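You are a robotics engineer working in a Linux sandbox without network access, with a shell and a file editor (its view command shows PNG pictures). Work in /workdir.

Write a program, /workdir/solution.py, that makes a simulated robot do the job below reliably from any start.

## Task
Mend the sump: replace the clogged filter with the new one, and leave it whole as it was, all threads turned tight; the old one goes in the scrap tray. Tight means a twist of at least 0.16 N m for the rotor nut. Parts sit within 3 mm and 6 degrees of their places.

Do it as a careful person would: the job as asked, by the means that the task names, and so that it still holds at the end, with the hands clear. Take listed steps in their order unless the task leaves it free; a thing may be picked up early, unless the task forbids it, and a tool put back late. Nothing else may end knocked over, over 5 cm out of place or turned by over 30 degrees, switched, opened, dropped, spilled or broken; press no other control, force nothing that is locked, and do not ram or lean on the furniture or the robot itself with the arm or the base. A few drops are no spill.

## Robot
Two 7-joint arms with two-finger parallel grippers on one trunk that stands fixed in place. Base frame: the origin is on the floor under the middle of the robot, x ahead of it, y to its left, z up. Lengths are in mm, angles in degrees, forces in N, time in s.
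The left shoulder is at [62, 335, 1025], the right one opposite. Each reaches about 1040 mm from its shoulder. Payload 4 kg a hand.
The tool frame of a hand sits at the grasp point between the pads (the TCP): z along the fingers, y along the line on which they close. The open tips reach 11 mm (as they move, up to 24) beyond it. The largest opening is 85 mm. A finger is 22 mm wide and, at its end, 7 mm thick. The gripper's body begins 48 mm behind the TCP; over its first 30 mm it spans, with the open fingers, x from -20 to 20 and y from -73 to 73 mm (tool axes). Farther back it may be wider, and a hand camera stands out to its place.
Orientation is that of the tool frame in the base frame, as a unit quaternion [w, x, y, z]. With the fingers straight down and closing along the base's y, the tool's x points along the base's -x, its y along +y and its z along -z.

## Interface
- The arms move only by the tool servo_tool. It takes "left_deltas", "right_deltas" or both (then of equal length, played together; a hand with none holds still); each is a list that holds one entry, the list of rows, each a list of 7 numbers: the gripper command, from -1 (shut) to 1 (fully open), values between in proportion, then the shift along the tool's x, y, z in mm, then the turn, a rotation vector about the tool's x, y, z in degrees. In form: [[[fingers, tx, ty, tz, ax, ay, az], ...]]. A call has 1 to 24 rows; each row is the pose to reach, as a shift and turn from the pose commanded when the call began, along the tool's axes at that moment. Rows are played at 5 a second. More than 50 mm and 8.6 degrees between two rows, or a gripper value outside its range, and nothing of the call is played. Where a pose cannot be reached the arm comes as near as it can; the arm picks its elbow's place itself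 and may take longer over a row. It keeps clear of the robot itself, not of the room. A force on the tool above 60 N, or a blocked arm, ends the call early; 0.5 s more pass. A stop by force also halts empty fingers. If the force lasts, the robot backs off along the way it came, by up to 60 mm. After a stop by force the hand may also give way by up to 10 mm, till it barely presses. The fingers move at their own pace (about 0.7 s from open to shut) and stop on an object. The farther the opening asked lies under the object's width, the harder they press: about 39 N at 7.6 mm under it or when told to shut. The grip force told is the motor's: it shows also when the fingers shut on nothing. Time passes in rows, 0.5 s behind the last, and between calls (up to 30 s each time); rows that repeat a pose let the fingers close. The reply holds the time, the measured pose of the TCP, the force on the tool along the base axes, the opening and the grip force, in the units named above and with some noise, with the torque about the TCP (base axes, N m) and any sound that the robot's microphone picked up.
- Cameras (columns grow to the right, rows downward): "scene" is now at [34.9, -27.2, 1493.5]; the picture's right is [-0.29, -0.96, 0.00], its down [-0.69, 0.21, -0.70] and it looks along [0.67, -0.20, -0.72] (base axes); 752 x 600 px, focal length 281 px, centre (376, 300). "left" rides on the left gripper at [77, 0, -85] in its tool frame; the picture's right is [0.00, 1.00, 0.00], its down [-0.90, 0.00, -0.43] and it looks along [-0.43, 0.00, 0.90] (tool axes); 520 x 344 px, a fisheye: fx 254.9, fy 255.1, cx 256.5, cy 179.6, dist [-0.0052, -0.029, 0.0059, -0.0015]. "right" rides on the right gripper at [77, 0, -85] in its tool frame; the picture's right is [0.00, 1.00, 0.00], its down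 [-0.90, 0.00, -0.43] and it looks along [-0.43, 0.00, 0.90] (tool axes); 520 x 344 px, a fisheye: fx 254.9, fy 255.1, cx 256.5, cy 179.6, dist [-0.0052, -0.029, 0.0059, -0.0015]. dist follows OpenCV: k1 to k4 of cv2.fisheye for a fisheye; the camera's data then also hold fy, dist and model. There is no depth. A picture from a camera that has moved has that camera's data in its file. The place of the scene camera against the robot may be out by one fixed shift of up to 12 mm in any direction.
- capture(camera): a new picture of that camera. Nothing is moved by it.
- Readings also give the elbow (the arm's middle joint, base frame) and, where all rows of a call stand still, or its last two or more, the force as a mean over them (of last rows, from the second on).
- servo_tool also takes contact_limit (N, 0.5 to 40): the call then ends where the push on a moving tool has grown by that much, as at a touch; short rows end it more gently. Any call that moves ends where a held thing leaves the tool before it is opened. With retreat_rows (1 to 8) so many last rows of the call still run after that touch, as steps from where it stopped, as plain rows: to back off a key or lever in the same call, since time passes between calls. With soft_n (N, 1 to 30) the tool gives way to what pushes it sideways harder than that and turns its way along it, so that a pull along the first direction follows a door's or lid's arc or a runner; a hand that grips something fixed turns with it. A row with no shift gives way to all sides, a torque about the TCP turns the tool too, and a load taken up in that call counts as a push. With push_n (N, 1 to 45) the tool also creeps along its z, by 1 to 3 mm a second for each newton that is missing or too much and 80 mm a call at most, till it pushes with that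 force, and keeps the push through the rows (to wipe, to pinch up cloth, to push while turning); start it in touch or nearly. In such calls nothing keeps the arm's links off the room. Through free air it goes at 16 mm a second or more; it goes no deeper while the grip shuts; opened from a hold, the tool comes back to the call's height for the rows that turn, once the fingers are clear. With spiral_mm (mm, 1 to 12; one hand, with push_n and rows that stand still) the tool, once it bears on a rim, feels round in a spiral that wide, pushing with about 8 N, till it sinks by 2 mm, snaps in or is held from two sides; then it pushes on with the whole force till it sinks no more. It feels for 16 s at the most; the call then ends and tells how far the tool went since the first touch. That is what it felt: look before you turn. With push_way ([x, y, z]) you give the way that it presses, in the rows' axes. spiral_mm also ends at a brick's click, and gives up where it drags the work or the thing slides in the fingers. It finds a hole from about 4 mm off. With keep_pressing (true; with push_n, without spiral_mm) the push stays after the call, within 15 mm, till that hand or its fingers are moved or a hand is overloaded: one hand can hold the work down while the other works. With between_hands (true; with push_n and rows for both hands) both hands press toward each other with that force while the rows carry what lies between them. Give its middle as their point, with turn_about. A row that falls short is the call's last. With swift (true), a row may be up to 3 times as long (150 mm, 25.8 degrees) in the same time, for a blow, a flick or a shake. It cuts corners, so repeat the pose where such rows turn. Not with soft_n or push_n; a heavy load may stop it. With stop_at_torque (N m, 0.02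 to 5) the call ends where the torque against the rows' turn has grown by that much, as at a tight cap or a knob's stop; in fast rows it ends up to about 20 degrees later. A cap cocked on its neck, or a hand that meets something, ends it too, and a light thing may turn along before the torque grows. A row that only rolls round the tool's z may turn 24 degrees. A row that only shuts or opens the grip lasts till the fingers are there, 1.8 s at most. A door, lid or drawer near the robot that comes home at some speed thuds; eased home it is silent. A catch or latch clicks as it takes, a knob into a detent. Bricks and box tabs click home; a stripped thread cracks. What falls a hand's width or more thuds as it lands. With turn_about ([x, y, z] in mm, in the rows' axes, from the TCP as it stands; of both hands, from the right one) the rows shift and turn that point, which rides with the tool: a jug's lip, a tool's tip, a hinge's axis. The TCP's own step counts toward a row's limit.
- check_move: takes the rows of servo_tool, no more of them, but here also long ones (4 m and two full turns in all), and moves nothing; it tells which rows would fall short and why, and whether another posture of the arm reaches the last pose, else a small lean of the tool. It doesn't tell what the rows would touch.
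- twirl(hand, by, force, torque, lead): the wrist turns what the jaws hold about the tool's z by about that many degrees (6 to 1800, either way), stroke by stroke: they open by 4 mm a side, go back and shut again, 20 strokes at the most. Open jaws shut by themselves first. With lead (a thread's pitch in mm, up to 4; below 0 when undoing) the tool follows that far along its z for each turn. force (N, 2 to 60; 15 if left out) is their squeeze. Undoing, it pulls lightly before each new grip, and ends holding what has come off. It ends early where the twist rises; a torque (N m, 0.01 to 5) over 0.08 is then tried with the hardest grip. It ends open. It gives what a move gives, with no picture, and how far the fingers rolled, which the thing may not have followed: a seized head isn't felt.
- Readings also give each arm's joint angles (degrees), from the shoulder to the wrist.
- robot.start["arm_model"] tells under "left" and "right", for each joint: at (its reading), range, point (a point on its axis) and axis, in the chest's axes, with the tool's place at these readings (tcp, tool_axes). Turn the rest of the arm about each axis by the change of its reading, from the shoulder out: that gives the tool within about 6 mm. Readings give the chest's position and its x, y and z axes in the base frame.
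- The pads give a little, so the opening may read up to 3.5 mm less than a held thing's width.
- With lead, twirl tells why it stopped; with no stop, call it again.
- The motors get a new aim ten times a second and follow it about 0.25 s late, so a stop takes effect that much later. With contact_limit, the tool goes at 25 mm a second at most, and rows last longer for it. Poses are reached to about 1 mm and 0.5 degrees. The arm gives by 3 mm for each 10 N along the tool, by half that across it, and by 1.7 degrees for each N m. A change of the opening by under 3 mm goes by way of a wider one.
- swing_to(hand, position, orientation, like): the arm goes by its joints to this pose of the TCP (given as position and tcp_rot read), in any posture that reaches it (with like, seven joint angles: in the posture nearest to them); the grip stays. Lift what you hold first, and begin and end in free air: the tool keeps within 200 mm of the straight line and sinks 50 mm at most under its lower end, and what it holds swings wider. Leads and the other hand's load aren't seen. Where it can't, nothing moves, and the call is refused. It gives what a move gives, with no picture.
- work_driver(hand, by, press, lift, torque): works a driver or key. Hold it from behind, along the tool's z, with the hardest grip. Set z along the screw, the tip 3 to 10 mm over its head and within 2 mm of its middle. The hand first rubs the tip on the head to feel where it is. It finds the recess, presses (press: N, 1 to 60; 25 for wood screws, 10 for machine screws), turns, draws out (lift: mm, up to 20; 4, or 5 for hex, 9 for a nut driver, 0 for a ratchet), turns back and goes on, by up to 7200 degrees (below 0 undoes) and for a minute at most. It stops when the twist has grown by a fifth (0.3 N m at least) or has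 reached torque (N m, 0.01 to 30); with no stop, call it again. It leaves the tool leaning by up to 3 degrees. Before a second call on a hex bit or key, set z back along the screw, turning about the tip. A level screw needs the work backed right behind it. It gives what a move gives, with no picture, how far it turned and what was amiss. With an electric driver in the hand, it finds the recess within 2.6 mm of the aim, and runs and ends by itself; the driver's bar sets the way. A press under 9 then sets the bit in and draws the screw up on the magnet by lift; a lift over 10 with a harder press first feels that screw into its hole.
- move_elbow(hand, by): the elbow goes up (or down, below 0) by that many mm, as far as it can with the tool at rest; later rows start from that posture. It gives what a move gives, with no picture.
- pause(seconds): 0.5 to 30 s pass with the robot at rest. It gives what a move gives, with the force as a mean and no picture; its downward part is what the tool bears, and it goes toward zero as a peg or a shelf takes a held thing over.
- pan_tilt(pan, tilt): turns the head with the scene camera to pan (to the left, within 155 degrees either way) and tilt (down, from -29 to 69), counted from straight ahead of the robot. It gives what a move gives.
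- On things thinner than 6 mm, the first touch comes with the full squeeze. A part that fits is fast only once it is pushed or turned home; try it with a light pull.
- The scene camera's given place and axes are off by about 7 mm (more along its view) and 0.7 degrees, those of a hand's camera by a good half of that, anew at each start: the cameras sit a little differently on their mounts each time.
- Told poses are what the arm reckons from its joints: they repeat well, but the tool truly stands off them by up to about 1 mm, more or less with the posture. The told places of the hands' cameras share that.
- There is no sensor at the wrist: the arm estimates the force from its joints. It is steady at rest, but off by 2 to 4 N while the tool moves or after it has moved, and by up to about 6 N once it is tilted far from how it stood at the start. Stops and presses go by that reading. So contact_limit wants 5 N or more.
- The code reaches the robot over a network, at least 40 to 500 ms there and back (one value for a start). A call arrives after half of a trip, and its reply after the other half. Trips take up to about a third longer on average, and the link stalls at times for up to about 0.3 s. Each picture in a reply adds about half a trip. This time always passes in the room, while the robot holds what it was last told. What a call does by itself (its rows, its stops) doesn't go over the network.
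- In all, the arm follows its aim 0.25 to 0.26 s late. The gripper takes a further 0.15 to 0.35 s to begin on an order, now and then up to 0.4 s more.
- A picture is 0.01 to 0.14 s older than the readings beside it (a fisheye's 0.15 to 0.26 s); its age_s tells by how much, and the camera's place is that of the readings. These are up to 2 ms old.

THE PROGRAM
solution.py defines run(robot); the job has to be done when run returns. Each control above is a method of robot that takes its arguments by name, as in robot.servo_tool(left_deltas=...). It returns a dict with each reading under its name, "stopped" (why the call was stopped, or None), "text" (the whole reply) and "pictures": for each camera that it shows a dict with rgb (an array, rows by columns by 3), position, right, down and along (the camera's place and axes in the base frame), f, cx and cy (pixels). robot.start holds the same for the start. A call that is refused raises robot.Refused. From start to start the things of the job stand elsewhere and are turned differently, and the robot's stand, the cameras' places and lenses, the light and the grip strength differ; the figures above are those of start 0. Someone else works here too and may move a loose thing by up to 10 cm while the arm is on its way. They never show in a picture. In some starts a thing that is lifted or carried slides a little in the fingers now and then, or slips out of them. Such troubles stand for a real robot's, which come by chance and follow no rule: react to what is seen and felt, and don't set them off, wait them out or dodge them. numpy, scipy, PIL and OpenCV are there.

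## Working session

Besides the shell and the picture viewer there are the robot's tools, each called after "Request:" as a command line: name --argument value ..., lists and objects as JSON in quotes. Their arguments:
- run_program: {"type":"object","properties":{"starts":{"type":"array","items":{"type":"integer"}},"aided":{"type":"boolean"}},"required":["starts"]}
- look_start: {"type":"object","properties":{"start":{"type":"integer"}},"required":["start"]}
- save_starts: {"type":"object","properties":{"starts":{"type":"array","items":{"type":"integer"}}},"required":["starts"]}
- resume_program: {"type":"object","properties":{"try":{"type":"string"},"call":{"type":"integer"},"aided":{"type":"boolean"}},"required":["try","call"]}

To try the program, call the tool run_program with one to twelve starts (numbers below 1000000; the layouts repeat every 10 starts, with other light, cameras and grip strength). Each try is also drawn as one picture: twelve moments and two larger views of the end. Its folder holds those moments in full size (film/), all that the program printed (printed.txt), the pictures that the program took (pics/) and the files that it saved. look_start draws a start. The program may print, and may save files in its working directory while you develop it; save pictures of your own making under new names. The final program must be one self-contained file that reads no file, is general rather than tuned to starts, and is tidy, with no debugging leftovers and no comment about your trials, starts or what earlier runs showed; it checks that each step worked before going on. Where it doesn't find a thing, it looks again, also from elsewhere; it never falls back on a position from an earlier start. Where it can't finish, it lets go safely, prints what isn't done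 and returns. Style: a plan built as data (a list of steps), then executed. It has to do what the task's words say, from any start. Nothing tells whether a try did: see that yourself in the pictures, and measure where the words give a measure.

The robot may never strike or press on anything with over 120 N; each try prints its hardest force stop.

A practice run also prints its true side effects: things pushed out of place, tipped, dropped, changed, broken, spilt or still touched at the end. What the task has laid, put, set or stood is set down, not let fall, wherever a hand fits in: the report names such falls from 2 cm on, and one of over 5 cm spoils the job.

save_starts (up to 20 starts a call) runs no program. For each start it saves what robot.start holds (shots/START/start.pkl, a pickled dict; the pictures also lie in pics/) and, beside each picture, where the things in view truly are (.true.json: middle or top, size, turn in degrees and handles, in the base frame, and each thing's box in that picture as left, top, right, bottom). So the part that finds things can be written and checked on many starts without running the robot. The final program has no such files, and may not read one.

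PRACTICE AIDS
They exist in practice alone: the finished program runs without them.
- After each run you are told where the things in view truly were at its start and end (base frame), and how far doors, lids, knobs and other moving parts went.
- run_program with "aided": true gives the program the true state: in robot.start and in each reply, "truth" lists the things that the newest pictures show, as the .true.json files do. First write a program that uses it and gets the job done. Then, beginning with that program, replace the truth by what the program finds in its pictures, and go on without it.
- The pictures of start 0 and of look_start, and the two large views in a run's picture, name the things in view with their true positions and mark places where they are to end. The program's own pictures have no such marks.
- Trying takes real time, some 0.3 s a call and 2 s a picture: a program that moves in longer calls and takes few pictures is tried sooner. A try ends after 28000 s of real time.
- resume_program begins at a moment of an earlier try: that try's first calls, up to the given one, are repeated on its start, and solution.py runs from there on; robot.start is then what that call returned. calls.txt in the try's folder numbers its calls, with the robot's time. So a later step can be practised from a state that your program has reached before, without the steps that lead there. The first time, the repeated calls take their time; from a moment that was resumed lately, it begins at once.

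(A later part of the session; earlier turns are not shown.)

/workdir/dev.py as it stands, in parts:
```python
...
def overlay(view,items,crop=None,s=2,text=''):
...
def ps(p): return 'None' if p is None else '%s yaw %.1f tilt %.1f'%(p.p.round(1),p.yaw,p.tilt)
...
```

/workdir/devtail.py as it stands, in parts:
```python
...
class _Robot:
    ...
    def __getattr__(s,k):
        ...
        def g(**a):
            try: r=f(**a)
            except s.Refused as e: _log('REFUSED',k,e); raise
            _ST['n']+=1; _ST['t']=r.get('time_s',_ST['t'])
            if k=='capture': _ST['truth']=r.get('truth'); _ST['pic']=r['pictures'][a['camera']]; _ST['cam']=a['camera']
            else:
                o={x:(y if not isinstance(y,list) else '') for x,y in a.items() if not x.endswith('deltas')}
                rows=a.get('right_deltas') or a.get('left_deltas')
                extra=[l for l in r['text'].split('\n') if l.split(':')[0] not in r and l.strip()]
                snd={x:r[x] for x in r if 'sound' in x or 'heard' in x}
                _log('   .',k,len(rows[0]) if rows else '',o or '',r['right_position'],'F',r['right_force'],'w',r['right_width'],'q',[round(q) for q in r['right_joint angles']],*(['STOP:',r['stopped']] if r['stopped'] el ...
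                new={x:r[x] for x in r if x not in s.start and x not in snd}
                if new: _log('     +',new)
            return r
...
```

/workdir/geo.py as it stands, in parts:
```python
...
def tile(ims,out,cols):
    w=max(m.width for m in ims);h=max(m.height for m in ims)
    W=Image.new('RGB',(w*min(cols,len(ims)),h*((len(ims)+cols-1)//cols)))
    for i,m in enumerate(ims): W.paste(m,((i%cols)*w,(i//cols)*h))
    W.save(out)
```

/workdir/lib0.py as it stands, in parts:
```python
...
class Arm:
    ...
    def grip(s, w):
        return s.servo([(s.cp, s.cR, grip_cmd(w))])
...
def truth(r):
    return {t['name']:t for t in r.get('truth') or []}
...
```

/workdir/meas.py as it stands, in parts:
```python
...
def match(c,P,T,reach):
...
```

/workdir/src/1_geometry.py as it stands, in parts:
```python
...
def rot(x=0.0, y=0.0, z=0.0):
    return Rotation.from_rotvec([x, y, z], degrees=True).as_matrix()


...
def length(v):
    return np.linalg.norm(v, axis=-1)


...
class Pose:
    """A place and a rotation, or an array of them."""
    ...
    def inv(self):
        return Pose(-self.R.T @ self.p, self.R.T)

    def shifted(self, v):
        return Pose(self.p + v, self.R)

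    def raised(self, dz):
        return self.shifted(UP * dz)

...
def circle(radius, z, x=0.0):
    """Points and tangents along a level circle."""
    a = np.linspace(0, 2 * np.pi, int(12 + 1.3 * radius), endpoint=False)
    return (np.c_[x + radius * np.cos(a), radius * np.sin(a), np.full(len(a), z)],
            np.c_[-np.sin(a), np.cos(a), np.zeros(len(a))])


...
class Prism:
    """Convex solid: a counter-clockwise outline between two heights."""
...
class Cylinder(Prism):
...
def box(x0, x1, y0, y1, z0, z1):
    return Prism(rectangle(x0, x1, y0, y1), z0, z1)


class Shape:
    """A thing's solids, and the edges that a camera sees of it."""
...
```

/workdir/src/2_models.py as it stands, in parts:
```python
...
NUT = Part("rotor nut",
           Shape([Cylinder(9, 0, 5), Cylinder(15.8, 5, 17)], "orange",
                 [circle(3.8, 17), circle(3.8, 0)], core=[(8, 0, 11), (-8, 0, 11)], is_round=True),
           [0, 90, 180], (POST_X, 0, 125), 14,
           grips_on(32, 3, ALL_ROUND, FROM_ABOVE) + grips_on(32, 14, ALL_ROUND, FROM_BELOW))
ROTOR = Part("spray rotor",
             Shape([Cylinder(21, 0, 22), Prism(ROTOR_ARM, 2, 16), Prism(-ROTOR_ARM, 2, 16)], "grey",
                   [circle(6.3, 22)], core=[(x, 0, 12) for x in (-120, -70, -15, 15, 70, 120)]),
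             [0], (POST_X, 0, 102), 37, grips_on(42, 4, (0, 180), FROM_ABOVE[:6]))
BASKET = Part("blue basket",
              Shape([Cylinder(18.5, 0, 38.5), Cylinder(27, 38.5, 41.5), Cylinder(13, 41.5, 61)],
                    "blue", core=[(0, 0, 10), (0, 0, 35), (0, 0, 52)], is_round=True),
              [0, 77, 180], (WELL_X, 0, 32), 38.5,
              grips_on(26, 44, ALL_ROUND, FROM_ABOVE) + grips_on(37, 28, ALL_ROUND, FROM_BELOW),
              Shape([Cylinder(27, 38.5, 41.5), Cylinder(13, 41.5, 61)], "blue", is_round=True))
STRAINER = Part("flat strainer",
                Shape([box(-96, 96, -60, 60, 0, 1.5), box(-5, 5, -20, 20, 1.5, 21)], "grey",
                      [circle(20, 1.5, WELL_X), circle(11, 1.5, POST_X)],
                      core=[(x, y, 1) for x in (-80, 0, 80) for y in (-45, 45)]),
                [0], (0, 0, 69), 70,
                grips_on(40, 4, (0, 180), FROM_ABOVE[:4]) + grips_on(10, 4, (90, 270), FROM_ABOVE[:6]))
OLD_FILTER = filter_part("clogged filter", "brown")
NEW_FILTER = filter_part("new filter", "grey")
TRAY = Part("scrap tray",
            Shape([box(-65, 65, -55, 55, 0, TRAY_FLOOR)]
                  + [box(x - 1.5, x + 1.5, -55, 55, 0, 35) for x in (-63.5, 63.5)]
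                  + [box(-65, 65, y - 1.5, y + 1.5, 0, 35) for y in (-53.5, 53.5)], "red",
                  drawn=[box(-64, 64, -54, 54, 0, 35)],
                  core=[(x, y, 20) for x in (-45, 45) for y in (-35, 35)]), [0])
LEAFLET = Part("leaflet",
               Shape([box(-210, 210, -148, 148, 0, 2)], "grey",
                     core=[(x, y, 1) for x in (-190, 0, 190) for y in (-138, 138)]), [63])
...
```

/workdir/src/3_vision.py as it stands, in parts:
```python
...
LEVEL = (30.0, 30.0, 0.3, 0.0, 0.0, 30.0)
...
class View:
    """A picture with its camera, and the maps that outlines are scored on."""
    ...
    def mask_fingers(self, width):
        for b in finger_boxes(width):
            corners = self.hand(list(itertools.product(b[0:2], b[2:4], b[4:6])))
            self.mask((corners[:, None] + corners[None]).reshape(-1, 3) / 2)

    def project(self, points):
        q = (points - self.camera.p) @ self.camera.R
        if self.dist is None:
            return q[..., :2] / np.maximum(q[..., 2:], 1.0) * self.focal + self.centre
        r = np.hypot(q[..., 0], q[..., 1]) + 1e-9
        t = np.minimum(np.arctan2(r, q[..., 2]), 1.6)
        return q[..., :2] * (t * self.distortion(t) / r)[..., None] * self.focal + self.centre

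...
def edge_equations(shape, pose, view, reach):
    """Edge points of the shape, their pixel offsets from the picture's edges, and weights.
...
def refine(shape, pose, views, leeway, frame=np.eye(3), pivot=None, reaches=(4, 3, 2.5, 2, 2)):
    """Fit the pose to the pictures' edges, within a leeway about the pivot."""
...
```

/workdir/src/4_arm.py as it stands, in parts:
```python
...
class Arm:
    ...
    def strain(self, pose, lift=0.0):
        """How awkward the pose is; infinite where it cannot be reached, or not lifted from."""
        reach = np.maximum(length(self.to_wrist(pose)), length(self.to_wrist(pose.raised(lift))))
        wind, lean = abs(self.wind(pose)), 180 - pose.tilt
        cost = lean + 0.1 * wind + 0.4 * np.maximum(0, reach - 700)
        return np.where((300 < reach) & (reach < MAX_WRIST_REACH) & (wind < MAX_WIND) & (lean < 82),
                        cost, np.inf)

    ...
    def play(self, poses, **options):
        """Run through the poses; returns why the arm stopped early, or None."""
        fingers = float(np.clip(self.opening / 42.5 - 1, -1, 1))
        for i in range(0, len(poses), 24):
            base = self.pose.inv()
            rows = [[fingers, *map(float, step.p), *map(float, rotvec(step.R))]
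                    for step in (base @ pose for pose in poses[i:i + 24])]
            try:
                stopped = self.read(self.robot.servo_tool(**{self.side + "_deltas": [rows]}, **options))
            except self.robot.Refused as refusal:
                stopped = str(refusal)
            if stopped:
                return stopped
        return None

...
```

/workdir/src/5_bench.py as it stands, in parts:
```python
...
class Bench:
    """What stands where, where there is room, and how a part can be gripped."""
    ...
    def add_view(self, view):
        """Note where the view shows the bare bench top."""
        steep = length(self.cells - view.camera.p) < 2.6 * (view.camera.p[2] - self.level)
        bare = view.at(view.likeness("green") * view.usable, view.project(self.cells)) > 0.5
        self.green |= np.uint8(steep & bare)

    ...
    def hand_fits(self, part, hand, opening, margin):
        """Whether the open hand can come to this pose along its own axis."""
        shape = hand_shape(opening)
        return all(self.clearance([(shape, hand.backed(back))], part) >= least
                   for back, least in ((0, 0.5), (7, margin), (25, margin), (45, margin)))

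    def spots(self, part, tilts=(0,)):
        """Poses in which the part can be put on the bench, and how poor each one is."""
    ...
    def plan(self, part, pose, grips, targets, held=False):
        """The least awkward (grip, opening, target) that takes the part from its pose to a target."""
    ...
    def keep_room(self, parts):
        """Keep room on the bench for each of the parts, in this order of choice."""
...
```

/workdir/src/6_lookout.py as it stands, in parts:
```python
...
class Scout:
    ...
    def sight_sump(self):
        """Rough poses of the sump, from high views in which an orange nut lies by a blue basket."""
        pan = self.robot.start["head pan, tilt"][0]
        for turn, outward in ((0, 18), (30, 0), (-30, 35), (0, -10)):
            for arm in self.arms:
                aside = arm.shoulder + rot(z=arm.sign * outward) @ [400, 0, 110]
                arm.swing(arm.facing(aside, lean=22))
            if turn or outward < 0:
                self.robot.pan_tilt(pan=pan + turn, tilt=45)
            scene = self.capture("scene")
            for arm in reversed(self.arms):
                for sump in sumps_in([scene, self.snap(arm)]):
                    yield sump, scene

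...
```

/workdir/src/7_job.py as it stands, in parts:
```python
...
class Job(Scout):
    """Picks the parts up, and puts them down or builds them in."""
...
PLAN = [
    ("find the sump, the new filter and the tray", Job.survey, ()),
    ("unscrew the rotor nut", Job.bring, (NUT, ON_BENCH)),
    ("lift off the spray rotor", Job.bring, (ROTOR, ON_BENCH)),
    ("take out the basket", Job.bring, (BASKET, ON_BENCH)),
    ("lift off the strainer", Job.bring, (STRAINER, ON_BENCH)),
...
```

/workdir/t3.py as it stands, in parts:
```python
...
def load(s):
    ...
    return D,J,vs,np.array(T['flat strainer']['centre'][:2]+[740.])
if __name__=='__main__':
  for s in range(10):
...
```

```bash
cd /workdir && sed -i "s/new={x:r\[x\] for x in r if x not in s.start and x not in snd}/new={x:r[x] for x in r if x not in s.start and x not in snd and 'allow a turn' not in x and 'mean force' not in x}/" devtail.py; awk '$1>=140 && $1<=165 || $1>=224 && $1<=266 || $1>=288 && $1<=298' runs/012_start7/log.txt | grep -v "allow a turn[^,]*,[^,]*$" | sed -e "s/servo_tool//" -e "s/'//g" -e 's/ q \[[^]]*\]//' -e 's/left_mean force[^]]*\],//' -e 's/"right joints.*//' -e 's/push_way: //' | cut -c1-250
```

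```text
140  530.1 SEE new filter 0.88 [628.3 150.  740.2] y40.2 t0.0 TRUE [627.0, 149.0, 771.0] y-123.0 t0 z740.0 0.1s
141  531.9    .  3  [624.2, 145.0, 838.6] F [0.4, 0.2, 2.1] w 68.4  
142  532.9    .  2  [623.7, 146.3, 838.7] F [1.3, 0.0, 0.5] w 68.4  
143  535.4    .  9 {contact_limit: 7.0} [627.3, 149.0, 809.0] F [1.3, -0.9, 1.9] w 68.4  
144  536.5    .  2  [626.9, 149.0, 809.5] F [1.7, -0.9, 0.7] w 68.4  
145  537.6    .  2  [627.2, 148.7, 808.7] F [0.3, -0.3, 1.2] w 68.4  
146  538.7    .  2  [626.7, 149.4, 809.4] F [1.1, -0.7, 0.5] w 68.4  
147  540.7    .  1  [626.6, 149.3, 809.0] F [1.3, -1.4, 1.2] w 51.7  
148  544.8    .  17 {contact_limit: 25} [626.8, 149.0, 885.8] F [0.9, -1.6, 0.2] w 51.7  
149  546.4    .  4 {contact_limit: 25} [627.0, 148.9, 896.8] F [-0.2, -0.1, -1.4] w 51.7  
150  550.0    .  15  [717.6, -110.7, 865.9] F [2.0, -0.6, 2.2] w 51.7  
151  550.0 INHAND new filter 0.76 d [ 1.4  0.2 -2.3] rot [-0.   0.5  0. ] [ 719.2 -107.8  799.6] y45.0 t0.5 TRUE [718.0, -109.0, 828.0] y-119.0 t0 z797.0
152  551.6    .  2  [717.8, -112.2, 863.9] F [2.0, 0.9, 0.6] w 51.7  
153  551.6 INHAND new filter 0.79 d [ 0.3  0.1 -0.1] rot [ 0.   0.1 -0. ] [ 718.9 -110.1  797.8] y45.5 t0.1 TRUE [718.0, -111.0, 826.0] y-118.0 t1 z795.0
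153  551.6 INSERT new filter [ 718.8 -109.8  745.8] y45.1 t0.0 hand [ 717.1 -111.2  812.1]
154  553.2    .  2  [718.1, -111.3, 863.2] F [0.5, -2.7, 0.2] w 51.7  
155  554.3    .  2  [717.0, -110.9, 862.0] F [0.4, -0.6, 1.0] w 51.7  
156  555.3    .  2  [716.8, -111.9, 862.0] F [1.4, -0.8, 1.5] w 51.7  
157  560.6    .  23 {contact_limit: 7.0} [717.8, -110.9, 814.9] F [0.4, -1.2, 2.0] w 51.7 STOP: stopped in row 23 (right hand): the force on the tool changed by as much as was asked; the commanded pose now lies on the rows line, as far along as the t
157  560.6      + {
158  567.1    .  3 {push_n: 10, spiral_mm: 4, } [716.2, -110.4, 815.4] F [2.6, 0.7, 0.5] w 51.7 STOP: stopped in row 3 (right hand): it sank and bears again, or is held from two sides; the commanded pose is now the measured one  
158  567.1      + { right_mean force: [0.85, -1.92, 7.25], 
159  568.5    .  4 {contact_limit: 7.0} [717.0, -111.0, 815.2] F [0.2, -2.1, 1.4] w 51.7 STOP: stopped in row 4 (right hand): the force on the tool changed by as much as was asked; the commanded pose now lies on the rows line, as far along as the too
159  568.5      + {
160  585.8    .  3 {push_n: 10, spiral_mm: 4, } [717.6, -112.4, 814.7] F [-0.2, 6.6, 10.6] w 51.7  
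160  585.8      + { right_mean force: [1.61, -0.63, 8.91], 
161  587.3    .  4 {contact_limit: 7.0} [718.9, -111.9, 814.8] F [-1.3, 0.3, 2.7] w 51.7 STOP: stopped in row 4 (right hand): the force on the tool changed by as much as was asked; the commanded pose now lies on the rows line, as far along as the too
161  587.3      + {
162  604.7    .  3 {push_n: 10, spiral_mm: 4, } [718.8, -112.2, 814.5] F [0.7, 4.8, 7.8] w 51.7  
162  604.7      + { right_mean force: [-0.33, 0.05, 8.89], 
163  606.3    .  4 {contact_limit: 7.0} [719.3, -111.7, 814.6] F [0.8, -2.2, 3.1] w 51.3 STOP: stopped in row 4 (right hand): the force on the tool changed by as much as was asked; the commanded pose now lies on the rows line, as far along as the too
163  606.3      + {
164  613.8    .  3 {push_n: 10, spiral_mm: 4, } [717.1, -109.6, 814.9] F [1.0, -1.8, 2.1] w 51.3 STOP: stopped in row 3 (right hand): it sank and bears again, or is held from two sides; the commanded pose is now the measured one  
164  613.8      + { right_mean force: [0.11, -1.41, 9.32], 
164  613.8 TROUBLE it does not go in
165  617.9    .  17 {contact_limit: 25} [716.7, -109.1, 894.6] F [1.4, -0.4, 1.3] w 51.3  
224  748.1    .  2  [718.8, -111.4, 864.7] F [2.2, 1.3, 1.2] w 51.7  
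225  748.1 INHAND new filter 0.77 d [ 0.4  0.2 -0.4] rot [-0.  0.  0.] [ 719.4 -110.   798.5] y45.1 t0.4 TRUE [718.0, -111.0, 828.0] y-118.0 t1 z796.0
225  748.1 INSERT new filter [ 718.8 -109.8  745.8] y45.1 t0.0 hand [ 718.1 -110.2  812.3]
226  749.9    .  3  [719.1, -111.1, 862.2] F [1.5, 0.1, 2.4] w 51.7  
227  751.0    .  2  [718.1, -110.7, 862.9] F [1.0, -0.3, 1.1] w 51.7  
228  752.1    .  2  [717.6, -109.9, 861.4] F [1.2, -1.7, 0.6] w 51.7  
229  757.3    .  23 {contact_limit: 7.0} [718.8, -109.6, 814.3] F [-0.3, -2.0, 2.7] w 51.7 STOP: stopped in row 23 (right hand): the force on the tool changed by as much as was asked; the commanded pose now lies on the rows line, as far along as the 
229  757.3      + {
230  765.1    .  3 {push_n: 10, spiral_mm: 4, } [717.6, -110.9, 814.1] F [1.6, 0.3, 0.9] w 51.7 STOP: stopped in row 3 (right hand): it sank and bears again, or is held from two sides; the commanded pose is now the measured one  
230  765.1      + { right_mean force: [0.72, -1.09, 8.46], 
231  766.6    .  4 {contact_limit: 7.0} [718.6, -110.4, 814.3] F [-1.0, -0.5, -0.9] w 51.7 STOP: stopped in row 4 (right hand): the force on the tool changed by as much as was asked; the commanded pose now lies on the rows line, as far along as the t
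231  766.6      + {
232  773.5    .  3 {push_n: 10, spiral_mm: 4, } [717.0, -110.3, 814.3] F [0.2, -1.9, 3.4] w 51.7 STOP: stopped in row 3 (right hand): it sank and bears again, or is held from two sides; the commanded pose is now the measured one  
232  773.5      + { right_mean force: [0.2, -1.55, 7.35], 
233  775.0    .  4 {contact_limit: 7.0} [717.8, -110.0, 814.3] F [-0.6, -1.5, 8.4] w 51.7  
234  782.5    .  3 {push_n: 10, spiral_mm: 4, } [719.9, -108.7, 814.1] F [1.4, -1.0, 0.6] w 51.7 STOP: stopped in row 3 (right hand): it sank and bears again, or is held from two sides; the commanded pose is now the measured one  
234  782.5      + { right_mean force: [0.75, -0.73, 8.53], 
235  783.9    .  4 {contact_limit: 7.0} [719.9, -109.1, 813.9] F [-0.3, -2.0, 2.1] w 51.7 STOP: stopped in row 4 (right hand): the force on the tool changed by as much as was asked; the commanded pose now lies on the rows line, as far along as the to
235  783.9      + {
236  785.2    .  1  [719.9, -109.1, 813.8] F [0.5, -1.8, 2.0] w 62.3  
237  787.4    .  7  [720.5, -109.1, 859.0] F [1.4, -1.8, 0.7] w 62.3  
238  787.4 SEE new filter 0.79 [ 719.6 -109.3  746. ] y45.0 t0.0 TRUE [719.0, -109.0, 777.0] y-120.0 t0 z746.0 0.0s
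238  787.4 PUT in the sump True
239  791.9    .  17  [719.2, -350.0, 880.7] F [0.0, -2.1, 1.4] w 85.1  
240  791.9 SEE flat strainer 0.79 [ 718.7 -348.7  740.1] y179.6 t0.0 TRUE [718.0, -349.0, 750.0] y179.0 t0 z740.0 0.2s
240  791.9 PLAN flat strainer in the sump lean 0 open 56 wind 2 -> [ 718.9 -154.8  808.8] y-89.9 t0.0 wind 75 0.0s
241  794.5    .  6  [718.6, -349.7, 812.4] F [2.0, -0.5, 2.4] w 56.2  
242  794.5 SEE flat strainer 0.66 [ 718.8 -349.8  740.2] y179.5 t0.0 TRUE [718.0, -349.0, 750.0] y179.0 t0 z740.0 0.9s
243  797.0    .  3  [719.2, -350.3, 796.6] F [0.9, 0.0, 2.2] w 56.2  
244  799.5    .  9 {contact_limit: 7.0} [718.6, -350.2, 767.0] F [0.3, -0.4, 2.9] w 56.2  
245  800.6    .  2  [718.6, -350.2, 766.3] F [1.5, -1.1, 2.3] w 56.2  
246  801.7    .  2  [718.9, -349.0, 767.4] F [0.4, -2.0, -0.2] w 56.2  
247  802.8    .  2  [718.8, -349.9, 766.2] F [-0.2, -2.2, 1.1] w 56.2  
248  804.7    .  1  [718.9, -349.9, 766.4] F [-2.9, -1.5, 1.5] w 39.9  
249  808.8    .  17 {contact_limit: 25} [719.4, -350.0, 843.1] F [1.0, -1.0, -2.1] w 39.9  
250  812.6    .  15 {contact_limit: 25} [719.9, -350.4, 912.6] F [-0.4, -0.6, -0.3] w 39.9  
251  816.1    .  14  [718.3, -154.6, 913.8] F [0.6, -1.4, -0.7] w 39.9  
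252  816.1 INHAND flat strainer 0.69 d [ 0.4  0.1 -1.8] rot [-0.  0. -0.] [ 717.6 -153.8  889. ] y-90.1 t0.2 TRUE [718.0, -154.0, 898.0] y-90.0 t0 z887.0
253  817.7    .  2  [719.8, -156.0, 912.0] F [-0.3, 0.6, -0.1] w 39.9  
254  817.7 INHAND flat strainer 0.70 d [ 0.   0.1 -0.1] rot [-0.  -0.1  0. ] [ 719.2 -155.1  887.2] y-89.7 t0.1 TRUE [719.0, -156.0, 896.0] y-90.0 t0 z885.0
254  817.7 INSERT flat strainer [ 718.9 -154.8  808.8] y-89.9 t0.0 hand [ 718.8 -155.   833.3]
255  819.5    .  3  [719.4, -154.8, 909.7] F [1.2, 0.8, 1.9] w 39.9  
256  820.5    .  2  [718.9, -155.3, 908.9] F [1.4, -0.9, 0.8] w 39.9  
257  821.6    .  2  [719.0, -155.3, 908.9] F [1.2, -1.1, 0.6] w 39.9  
258  827.1    .  24 {contact_limit: 7.0} [718.0, -154.9, 849.9] F [-0.4, -1.3, 3.1] w 39.9  
259  829.6    .  9 {contact_limit: 7.0} [719.5, -154.9, 835.5] F [-0.9, -3.1, 3.2] w 39.9 STOP: stopped in row 9 (right hand): the force on the tool changed by as much as was asked; the commanded pose now lies on the rows line, as far along as the to
259  829.6      + {
260  846.9    .  3 {push_n: 10, spiral_mm: 4, } [718.4, -154.6, 835.1] F [5.8, -7.7, 8.2] w 39.9  
260  846.9      + { right_mean force: [2.22, -0.86, 7.13], 
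261  848.2    .  4 {contact_limit: 7.0} [718.2, -154.4, 835.1] F [1.7, 0.7, 1.7] w 39.9 STOP: stopped in row 3 (right hand): the force on the tool changed by as much as was asked; the commanded pose now lies on the rows line, as far along as the tool
261  848.2      + {
262  865.5    .  3 {push_n: 10, spiral_mm: 4, } [719.1, -153.9, 834.9] F [-5.9, -2.4, 9.6] w 39.9  
262  865.5      + { right_mean force: [1.28, -1.07, 7.46], 
263  866.6    .  4 {contact_limit: 7.0} [719.4, -153.7, 835.1] F [-2.4, -1.3, 3.3] w 39.9 STOP: stopped in row 2 (right hand): the force on the tool changed by as much as was asked; the commanded pose now lies on the rows line, as far along as the to
263  866.6      + {
264  883.8    .  3 {push_n: 10, spiral_mm: 4, } [718.1, -154.7, 835.3] F [0.9, -2.7, 9.3] w 40.3  
264  883.8      + { right_mean force: [0.32, -1.23, 7.54], 
265  884.8    .  4 {contact_limit: 7.0} [717.7, -154.5, 835.2] F [0.8, -0.8, 3.2] w 39.9 STOP: stopped in row 1 (right hand): the force on the tool changed by as much as was asked; the commanded pose now lies on the rows line, as far along as the too
265  884.8      + {
266  902.1    .  3 {push_n: 10, spiral_mm: 4, } [718.4, -154.5, 835.3] F [4.3, -1.5, 6.3] w 39.9  
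266  902.1      + { right_mean force: [1.38, -0.85, 8.02], 
266  902.1 TROUBLE it does not go in
288  949.7 INHAND flat strainer 0.69 d [-0.1  0.1 -0.4] rot [-0.  -0.1 -0. ] [ 719.3 -154.4  887.4] y-89.9 t0.2 TRUE [719.0, -155.0, 896.0] y-90.0 t0 z885.0
288  949.7 INSERT flat strainer [ 718.9 -154.8  808.8] y-89.9 t0.0 hand [ 718.8 -154.6  833.7]
289  951.6    .  3  [719.7, -155.2, 909.9] F [0.2, 0.4, -1.5] w 39.9  
290  952.7    .  2  [718.7, -154.9, 909.9] F [0.1, 1.1, -1.6] w 39.9  
291  953.8    .  2  [718.4, -153.7, 909.5] F [0.9, 0.7, 0.7] w 39.9  
292  959.3    .  24 {contact_limit: 7.0} [718.7, -154.5, 849.8] F [2.7, -2.6, 0.6] w 39.9  
293  961.6    .  9 {contact_limit: 7.0} [719.2, -154.6, 835.7] F [0.4, -1.0, 3.0] w 39.9 STOP: stopped in row 8 (right hand): the force on the tool changed by as much as was asked; the commanded pose now lies on the rows line, as far along as the too
293  961.6      + {
294  978.9    .  3 {push_n: 10, spiral_mm: 4, } [718.5, -156.5, 835.2] F [1.7, 0.2, 9.8] w 40.3  
294  978.9      + { right_mean force: [1.56, 0.02, 7.91], 
295  980.3    .  4 {contact_limit: 7.0} [718.3, -156.6, 835.0] F [1.0, 0.8, 4.2] w 40.3 STOP: stopped in row 4 (right hand): the force on the tool changed by as much as was asked; the commanded pose now lies on the rows line, as far along as the tool
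295  980.3      + {
296  981.8    .  1  [718.4, -156.6, 834.9] F [1.0, 0.8, 2.3] w 50.5  
297  983.9    .  7  [718.7, -156.7, 880.1] F [1.0, -0.8, 0.2] w 50.5  
298  983.9 SEE flat strainer 0.47 [ 719.  -154.3  808.9] y-89.8 t0.0 TRUE [718.0, -155.0, 819.0] y-90.0 t0 z809.0 4.2s
298  983.9 PUT in the sump False
```

```bash
cd /workdir && cat >> dev.py <<'E'
PARTS={p.name:p for p in (NUT,ROTOR,BASKET,STRAINER,OLD_FILTER,NEW_FILTER,TRAY,LEAFLET)}
def V(run,n):
    d=pickle.load(open('/workdir/runs/%s/v%03d.pkl'%(run,n),'rb')); pic=dict(d['pic']); pic['rgb']=cv2.imdecode(pic['rgb'],1)
    v=View(pic,d['cast']); v.camera=Pose(*d['camera']); v.hand=Pose(*d['hand']); v.mask_fingers(d['w']); v.d=d
    v.where={PARTS[k]:Pose(*p) for k,p in (d['where'] or {}).items()}; v.sump=d['sump'] and Pose(*d['sump'])
    v.held=d['held'] and PARTS[d['held']]; v.grip=d['held'] and Pose(*d['grip'])
    v.truth={('new filter' if t['name']=='filter' else t['name']):t for t in d['truth'] or [] if 'centre' in t}
    return v
def true_pose(v,part):
    t=v.truth.get(part.name)
    return t and Pose(t['centre'][:2]+[t['foot_top_z'][0]],rot(z=t['yaw']))
def nums(run): return sorted(int(f[-7:-4]) for f in glob.glob('/workdir/runs/%s/v*.pkl'%run))
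E
python3 - <<'E'
from dev import *
ims=[]
for n,part,mode in [(101,STRAINER,'t'),(252,STRAINER,'h'),(63,ROTOR,'h'),(151,NEW_FILTER,'h')]:
    v=V('012_start7',n)
    pose=true_pose(v,part) if mode=='t' else v.hand@v.grip.inv()
    ims.append(overlay(v,[(part.shape,pose.shifted([.7,0,0]) if mode=='t' else pose)],crop=(90,0,430,344),s=2.3,text=str(n)))
tile(ims,'v/a.png',2)
E
```

```text
(no output)
```

View /workdir/v/a.png

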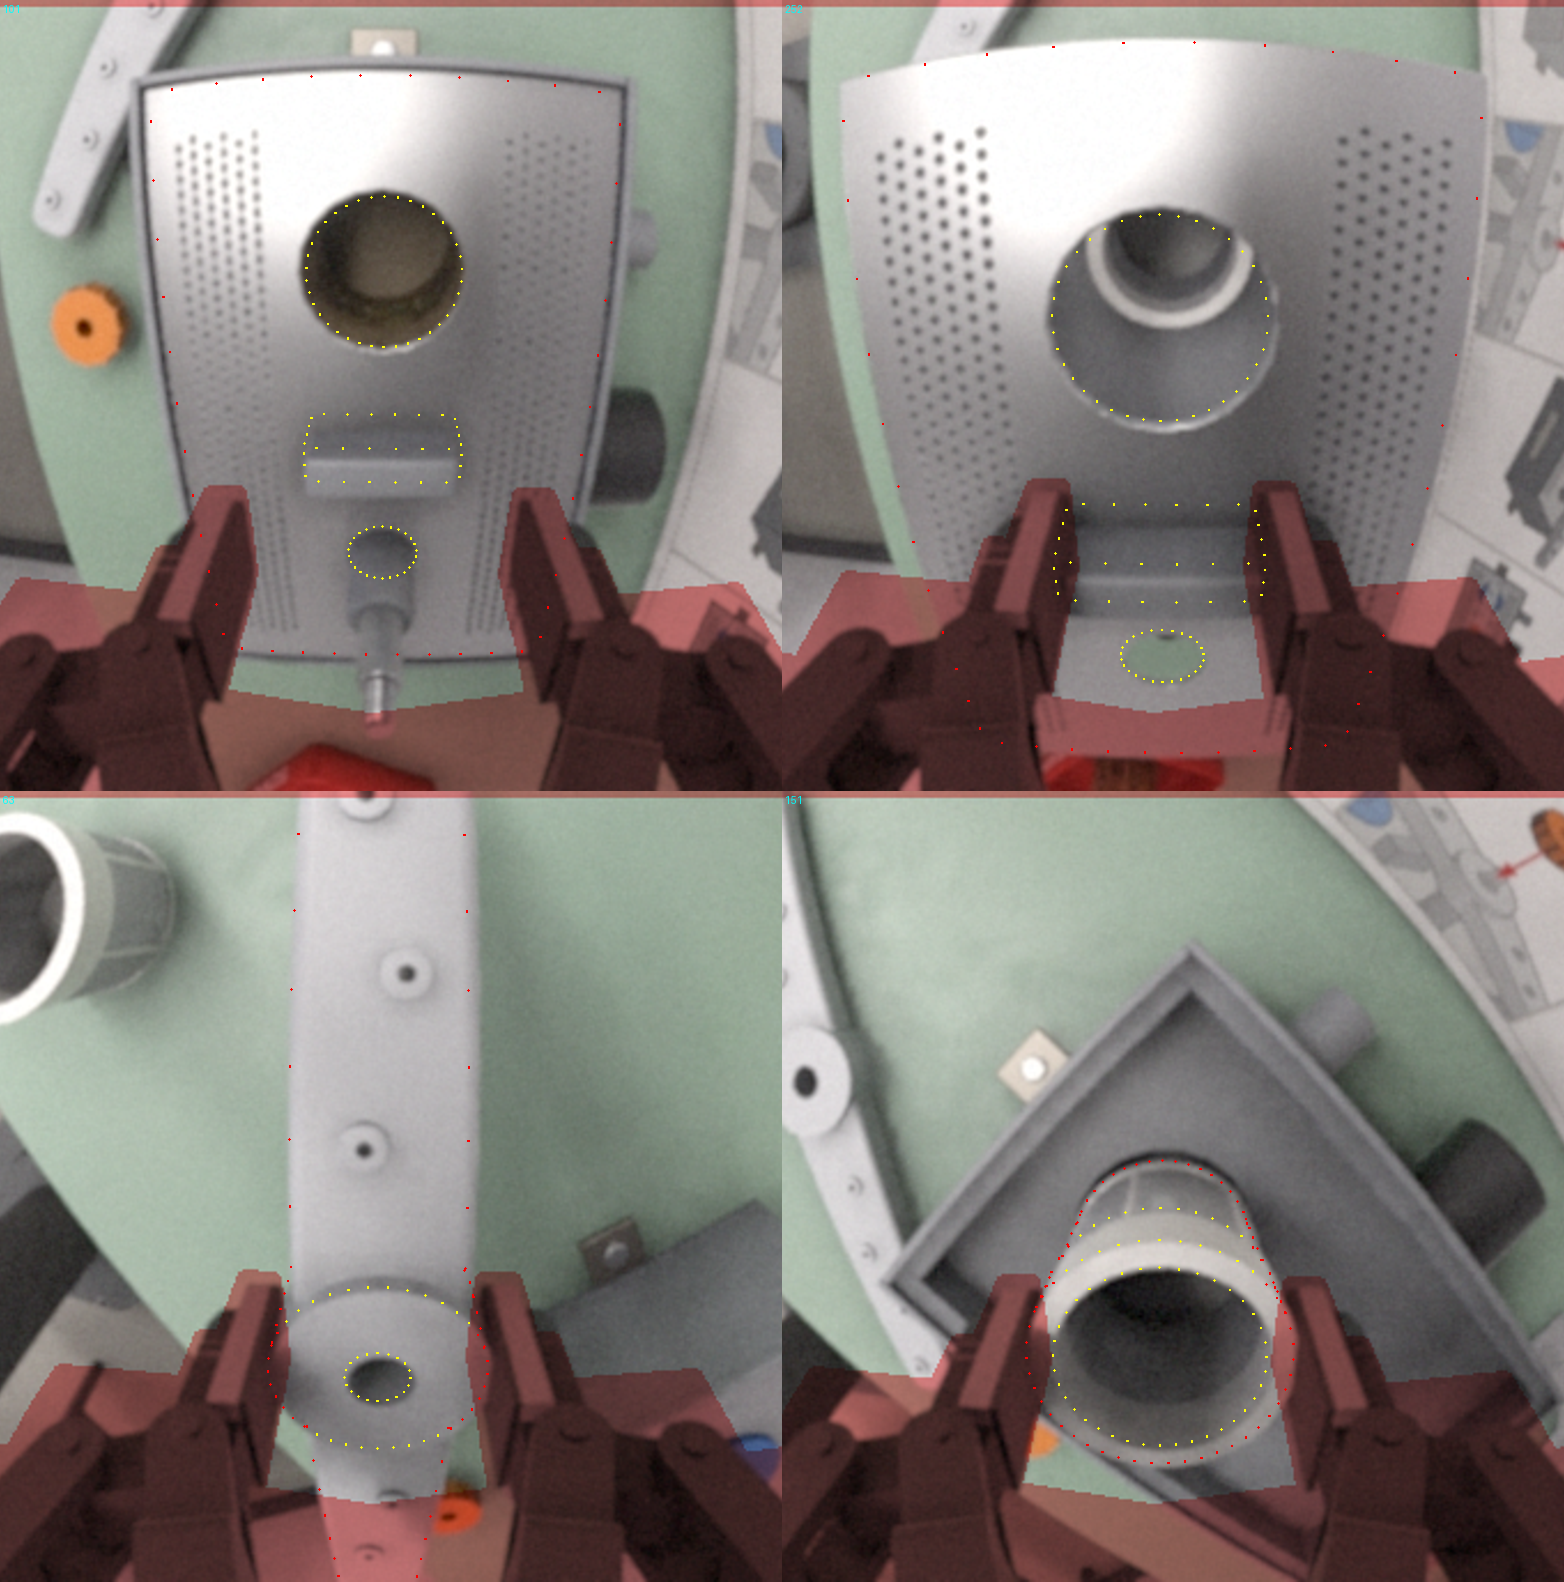

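```bash
cd /workdir && cat >> dev.py <<'E'
def rectify(v,pose,z,xr,yr,s=5,grid=10):
    xs=np.arange(xr[0],xr[1],1/s); ys=np.arange(yr[1],yr[0],-1/s); X,Y=np.meshgrid(xs,ys)
    px=np.float32(v.project(pose(np.dstack([X,Y,np.full(X.shape,z)]))))
    im=cv2.remap(v.rgb,px[...,0],px[...,1],cv2.INTER_CUBIC); lo,hi=np.percentile(im,[1,99.5]); im=(np.clip((im-lo)/(hi-lo),0,1)**.8*255).astype('uint8')
    m=Image.fromarray(im); d=ImageDraw.Draw(m)
    for x in range(int(np.ceil(xr[0]/grid))*grid,xr[1],grid):
        d.text(((x-xr[0])*s-5,0),str(x),fill=(255,255,0))
        for y in range(int(np.ceil(yr[0]/grid))*grid,yr[1],grid):
            u,w=(x-xr[0])*s,(yr[1]-y)*s; d.ellipse([u-1,w-1,u+1,w+1],fill=(255,0,0))
    return m
E
python3 - <<'E'
from dev import *
ims=[]
for run,n in [('012_start7',50),('012_start7',52),('012_start2',50),('012_start7',70)]:
    v=V(run,n); pose=true_pose(v,ROTOR); pose=refine(ROTOR.shape,pose,[v],LEVEL); print(ps(pose))
    ims.append(rectify(v,pose,17,(-150,150),(-30,30)))
tile(ims,'v/a.png',1)
E
```

```text
[ 718.8 -199.5  842.1] yaw -89.9 tilt 0.0
[ 718.3 -199.3  842.2] yaw -89.5 tilt 0.0
[ 667.7 -199.9  842.1] yaw -89.9 tilt 0.0
[658.2  22.1 740.2] yaw -120.1 tilt 0.0
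```

View /workdir/v/a.png

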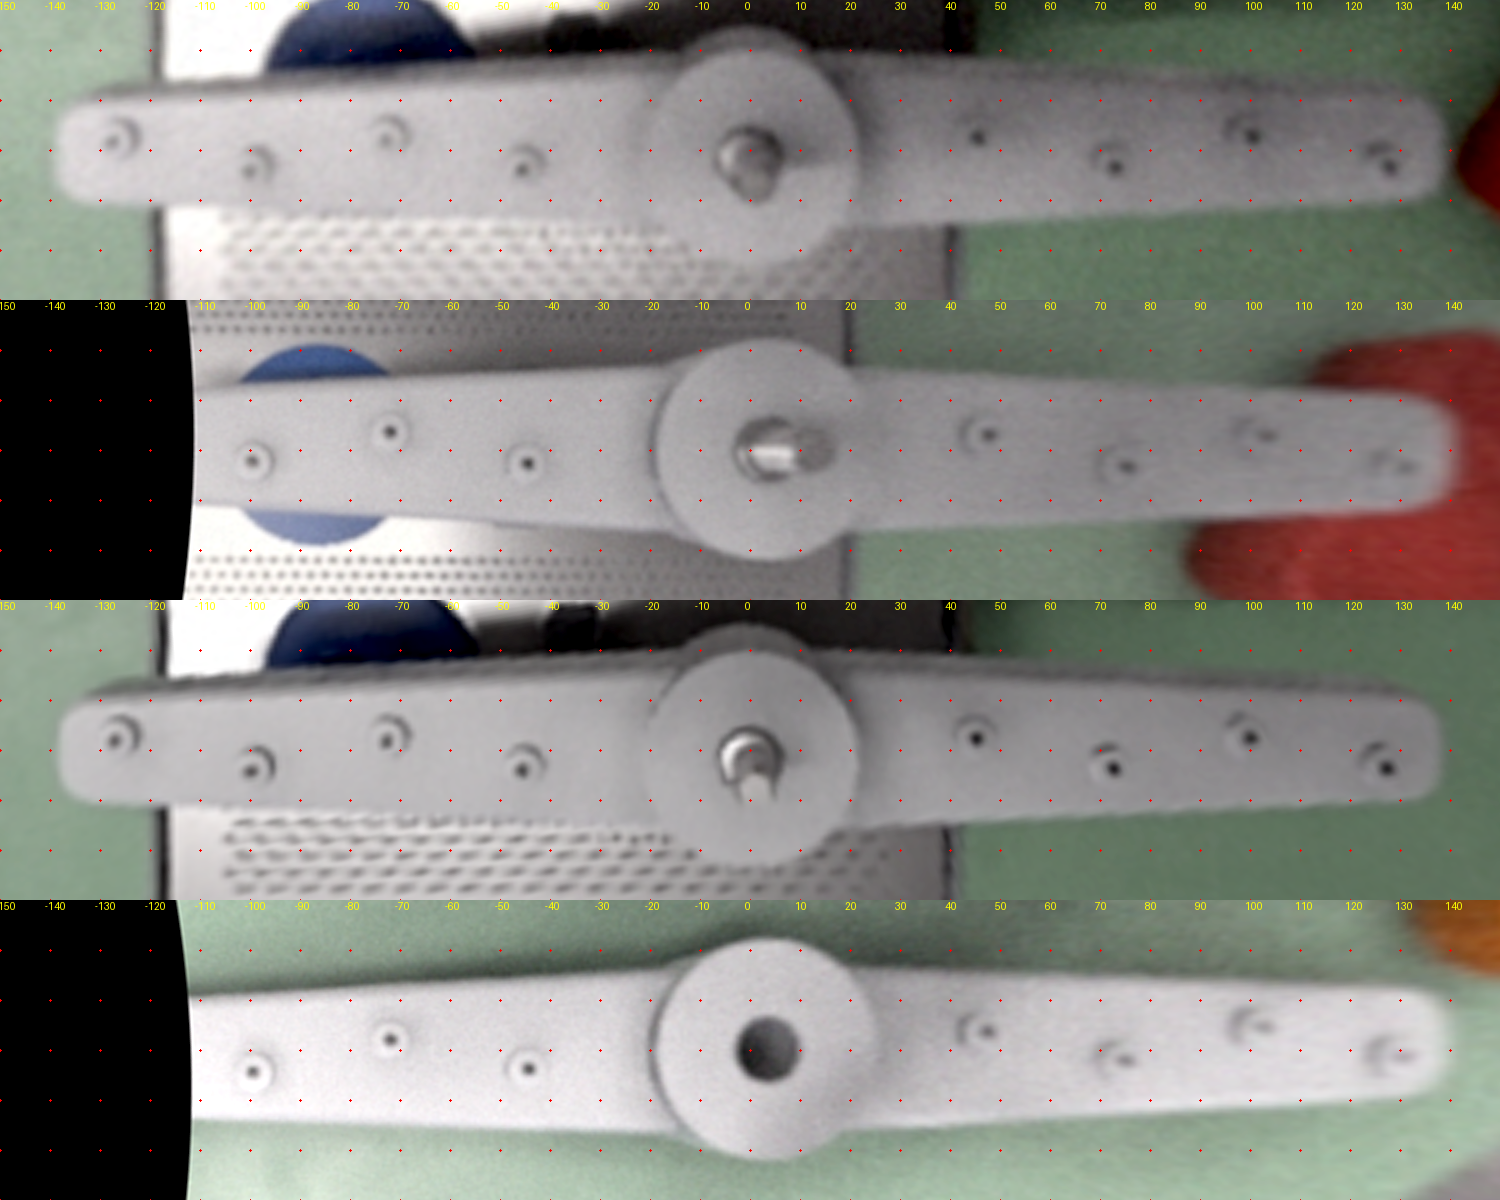

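```bash
cd /workdir && cat > tune.py <<'E'
from dev import *
import re
B={
'spray rotor':(dict(r=21,w0=16.5,w1=10.6,L=138,z0=2,z1=17,bore=6.3,top=22),lambda r,w0,w1,L,z0,z1,bore,top:(lambda A:Shape([Cylinder(r,0,top),Prism(A,z0,z1),Prism(-A,z0,z1)],'grey',[circle(bore,top)]))(np.array([[13,-w0],[L,-w1],[L,w1],[13,w0]]))),
'flat strainer':(dict(a=96,b=60,t=2,x0=-1,x1=9,w=20,top=21,r1=21,r2=11),lambda a,b,t,x0,x1,w,top,r1,r2:Shape([box(-a,a,-b,b,0,t),box(x0,x1,-w,w,t,top)],'grey',[circle(r1,t,-45),circle(r2,t,45)])),
'rotor nut':(dict(r=15.8,z0=5,top=17,bore=3.8),lambda r,z0,top,bore:Shape([Cylinder(9,0,z0),Cylinder(r,z0,top)],'orange',[circle(bore,top)],is_round=True)),
'blue basket':(dict(r0=18.5,rf=27,z0=38.5,z1=41.5,rk=13,top=61),lambda r0,rf,z0,z1,rk,top:Shape([Cylinder(r0,0,z0),Cylinder(rf,z0,z1),Cylinder(rk,z1,top)],'blue',is_round=True)),
'new filter':(dict(r0=25.3,r1=26,z0=44,top=62,ri=20.7),lambda r0,r1,z0,top,ri:Shape([Cylinder(r0,0,z0),Cylinder(r1,z0,top)],'grey',[circle(ri,top)],is_round=True)),
}
def samples(name,runs):
    out=[]; part=PARTS[name]
    for run in runs:
        first=True
        for l in open(f'runs/{run}/log.txt'):
            m=re.match(r' *(\d+) +[\d.]+ (SEE|INHAND|PLAN) '+name,l)
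            if not m: continue
            if m[2]=='PLAN': first=True; continue
            v=V(run,int(m[1])); t=true_pose(v,part)
            if t is None or v.truth[name]['tilt']>2: continue
            if m[2]=='SEE':
                if t.p[2]>742 and name not in('rotor nut','spray rotor'): continue
                t=t.raised(v.sump.p[2]-740)
                if length(t.p-v.camera.p)<300: out.append((v,t,(5,5,.3,0,0,0 if part.shape.is_round else 2),np.eye(3)))
            elif first:
                first=False; out.append((v,v.hand@v.grip.inv(),(1,.2,.3,.2,.5,0 if part.shape.is_round else 1),v.hand.R))
    return out
def quality(shape,S,poses,fit):
    tot=0;new=[]
    for (v,t,lee,fr),p in zip(S,poses):
        if fit: p=refine(shape,t,[v],lee,fr,reaches=(4,3,2,2))
        new.append(p); _,off,w,_=edge_equations(shape,p,v,4)
        tot+=(np.minimum(1,3*w)*np.exp(-(off/.9)**2)).mean()
    return tot/len(S),new
if __name__=='__main__':
  runs=[r.split('/')[1] for pat in sys.argv[2:] for r in sorted(glob.glob('runs/'+pat))]
  for name in sys.argv[1].split(','):
    th,f=B[name]; S=samples(name,runs); S=S[::max(1,len(S)//30)]
    q,poses=quality(f(**th),S,S,True); print(name,len(S),'%.3f'%q)
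    for step in (1,.6,.3,.3):
        for k in th:
            c=[th[k]+d*step for d in (0,-1,1,-2,2)]
            th[k]=round(c[np.argmax([quality(f(**{**th,k:x}),S,poses,False)[0] for x in c])],2)
        q,poses=quality(f(**th),S,poses,True); print('  %.3f'%q,th,flush=True)
E
(python3 tune.py "spray rotor,rotor nut,blue basket" "012_start[27]" > v/t1.txt 2>&1 &  python3 tune.py "flat strainer,new filter" "012_start[27]" > v/t2.txt 2>&1; wait); cat v/t1.txt v/t2.txt; grep -v '    \. ' runs/012_start0/log.txt | grep -v '     + ' | cut -c1-190 | head -8
```

```text
spray rotor 8 0.604
  0.619 {'r': 21, 'w0': 16.5, 'w1': 10.6, 'L': 139, 'z0': 2, 'z1': 18, 'bore': 6.3, 'top': 22}
  0.631 {'r': 21.0, 'w0': 16.5, 'w1': 10.6, 'L': 137.8, 'z0': 3.2, 'z1': 18.0, 'bore': 6.3, 'top': 22.0}
  0.691 {'r': 21.3, 'w0': 16.8, 'w1': 10.6, 'L': 137.8, 'z0': 3.2, 'z1': 18.0, 'bore': 6.3, 'top': 22.3}
  0.697 {'r': 21.3, 'w0': 16.8, 'w1': 10.6, 'L': 137.5, 'z0': 3.2, 'z1': 18.0, 'bore': 6.0, 'top': 22.3}
rotor nut 8 0.676
  0.682 {'r': 15.8, 'z0': 6, 'top': 17, 'bore': 3.8}
  0.682 {'r': 15.8, 'z0': 6.0, 'top': 17.0, 'bore': 3.8}
  0.682 {'r': 15.8, 'z0': 6.0, 'top': 17.0, 'bore': 3.8}
  0.682 {'r': 15.8, 'z0': 6.0, 'top': 17.0, 'bore': 3.8}
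blue basket 4 0.518
  0.628 {'r0': 17.5, 'rf': 27, 'z0': 38.5, 'z1': 42.5, 'rk': 12, 'top': 60}
  0.652 {'r0': 17.5, 'rf': 27.0, 'z0': 39.1, 'z1': 42.5, 'rk': 12.0, 'top': 60.6}
  0.662 {'r0': 17.5, 'rf': 27.0, 'z0': 39.4, 'z1': 42.2, 'rk': 12.0, 'top': 60.6}
  0.662 {'r0': 17.5, 'rf': 27.0, 'z0': 39.4, 'z1': 42.2, 'rk': 12.0, 'top': 60.6}
flat strainer 9 0.577
  0.643 {'a': 96, 'b': 61, 't': 2, 'x0': 1, 'x1': 10, 'w': 19, 'top': 21, 'r1': 21, 'r2': 11}
  0.682 {'a': 96.6, 'b': 60.4, 't': 2.0, 'x0': 1.0, 'x1': 10.0, 'w': 19.0, 'top': 21.0, 'r1': 21.0, 'r2': 10.4}
  0.701 {'a': 96.6, 'b': 60.7, 't': 2.0, 'x0': 0.7, 'x1': 10.0, 'w': 19.3, 'top': 21.0, 'r1': 21.0, 'r2': 10.7}
  0.708 {'a': 96.6, 'b': 60.7, 't': 2.0, 'x0': 0.7, 'x1': 9.7, 'w': 19.3, 'top': 21.3, 'r1': 21.0, 'r2': 10.7}
new filter 13 0.568
  0.618 {'r0': 23.3, 'r1': 26, 'z0': 45, 'top': 62, 'ri': 20.7}
  0.730 {'r0': 23.3, 'r1': 26.6, 'z0': 46.2, 'top': 62.0, 'ri': 20.7}
  0.754 {'r0': 23.6, 'r1': 26.6, 'z0': 46.5, 'top': 62.0, 'ri': 21.0}
  0.756 {'r0': 23.6, 'r1': 26.6, 'z0': 46.2, 'top': 62.0, 'ri': 21.0}
 18   38.9 SUMP [ 667.8 -204.5  739.5] y-89.7 t0.0 [-5.2  0.3 -6.3] TRUE [668.0, -205.0, 819.0] y-90.0 t0 z809.0
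 21   56.6 SEE new filter 0.98 [727.2 -18.8 739.7] y4.2 t0.0 TRUE [727.0, -19.0, 771.0] y126.0 t0 z740.0 0.1s
 23   61.8 SEE scrap tray 0.98 [ 709.5 -558.5  739.4] y-112.4 t0.0 TRUE [709.0, -558.0, 757.0] y-113.0 t0 z740.0 0.2s
 25   66.3 SEE rotor nut 0.96 [ 668.6 -249.5  864.5] y-89.7 t0.0 TRUE [668.0, -250.0, 874.0] y-90.0 t0 z865.0 0.0s
 25   66.3 TROUBLE it cannot be gripped where it lies
 27   68.0 SEE rotor nut 1.00 [ 668.3 -249.4  864.5] y8.0 t0.0 TRUE [668.0, -250.0, 874.0] y-90.0 t0 z865.0 0.0s
 27   68.0 TROUBLE it cannot be gripped where it lies
 29   69.6 SEE rotor nut 0.95 [ 668.5 -249.4  864.5] y8.0 t0.0 TRUE [668.0, -250.0, 874.0] y-90.0 t0 z865.0 0.0s
```

```bash
cd /workdir && cat >> dev.py <<'E'
def rebuild(run,n):
    s=int(run.split('start')[1])%10
    class R: start=pickle.load(open(f'/workdir/shots/{s}/start.pkl','rb'))
    J=Job(R); J.arm=J.arms[1]; v=V(run,n); b=J.bench=Bench(v.sump,J.arm)
    ns=[k for k in nums(run) if k<=n]
    corr=v.told.inv()@v.camera
    for k in ns[1:]:
        u=V(run,k); u.camera=u.told@corr; b.add_view(u)
    b.where=dict(v.where); J.arm.pose=v.hand; J.arm.width=v.d['w']
    return J,v
E
python3 - <<'E'
from dev import *
J,v=rebuild('012_start0',25); b=J.bench
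b.keep_room([STRAINER,ROTOR,BASKET,NUT]); print({p.name:ps(q) for p,q in b.kept.items()})
P,c=b.spots(NUT); print(len(P),[(P[i].p.round(),c[i].round(1)) for i in range(0,len(P),24*8)])
g=[g for g in NUT.grips if g.lean==0]
print(b.plan(NUT,b.where[NUT],g,(P,c)))
print([b.hand_fits(NUT,b.where[NUT]@x.pose,48,6) for x in g][:6],[b.hand_fits(NUT,P[0]@x.pose,48,6) for x in g][:6])
print([float(b.arm.strain(P[0]@x.pose,77)) for x in g])
E
sed -n 1,3p runs/012_start0/log.txt | cut -c1-200
```

```text
{'blue basket': '[ 697.7 -384.5  739.5] yaw -105.0 tilt 0.0', 'rotor nut': '[592.8  -9.5 739.5] yaw -75.0 tilt 0.0'}
1920 [(array([593., -10., 739.]), np.float64(-63.0)), (array([593.,  35., 739.]), np.float64(-59.2)), (array([638.,   5., 739.]), np.float64(-57.4)), (array([638.,  20., 739.]), np.float64(-56.1)), (array([ 608., -535.,  739.]), np.float64(-55.3)), (array([578.,  35., 739.]), np.float64(-54.5)), (array([ 593., -565.,  739.]), np.float64(-53.6)), (array([ 593., -700.,  739.]), np.float64(-52.6)), (array([ 638., -685.,  739.]), np.float64(-51.4)), (array([ 638., -670.,  739.]), np.float64(-50.6))]
None
[False, False, False, False, False, False] [False, False, False, False, False, False]
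[inf, inf, inf, inf, inf, inf, 12.15406421438611, 10.654064214386107, 9.154064214386109, 7.654064214386108, 6.154064214386108, 4.654064214386108, 3.154064214386108, 1.6540642143861135, 0.1540642143861021, 1.3461649789189665, 2.8461649757385206, 4.346164978918966, 5.846164978918967, 7.346164978918961, 8.846164978918967, 10.346164978918962, 11.846164978918962, 13.346164978918967]
  1    8.0    . swing_to  {'hand': 'left', 'position': '', 'orientation': '', 'like': ''} [450.5, -442.9, 1135.6] F [-0.5, -1.0, -1.1] w 85.3 q [27, 18, 63, 77, -16, 94, -147]  
  2   16.2    . swing_to  {'hand': 'right', 'position': '', 'orientation': '', 'like': ''} [442.6, -458.2, 1135.0] F [-0.9, -1.0, 1.4] w 85.3 q [-14, -4, 4, 98, 0, 64, 1]  
  5   19.9    . servo_tool 12  [651.8, -216.8, 1081.8] F [0.7, -1.9, 0.8] w 85.3 q [6, 42, -13, 40, 9, 96, -3]  
```

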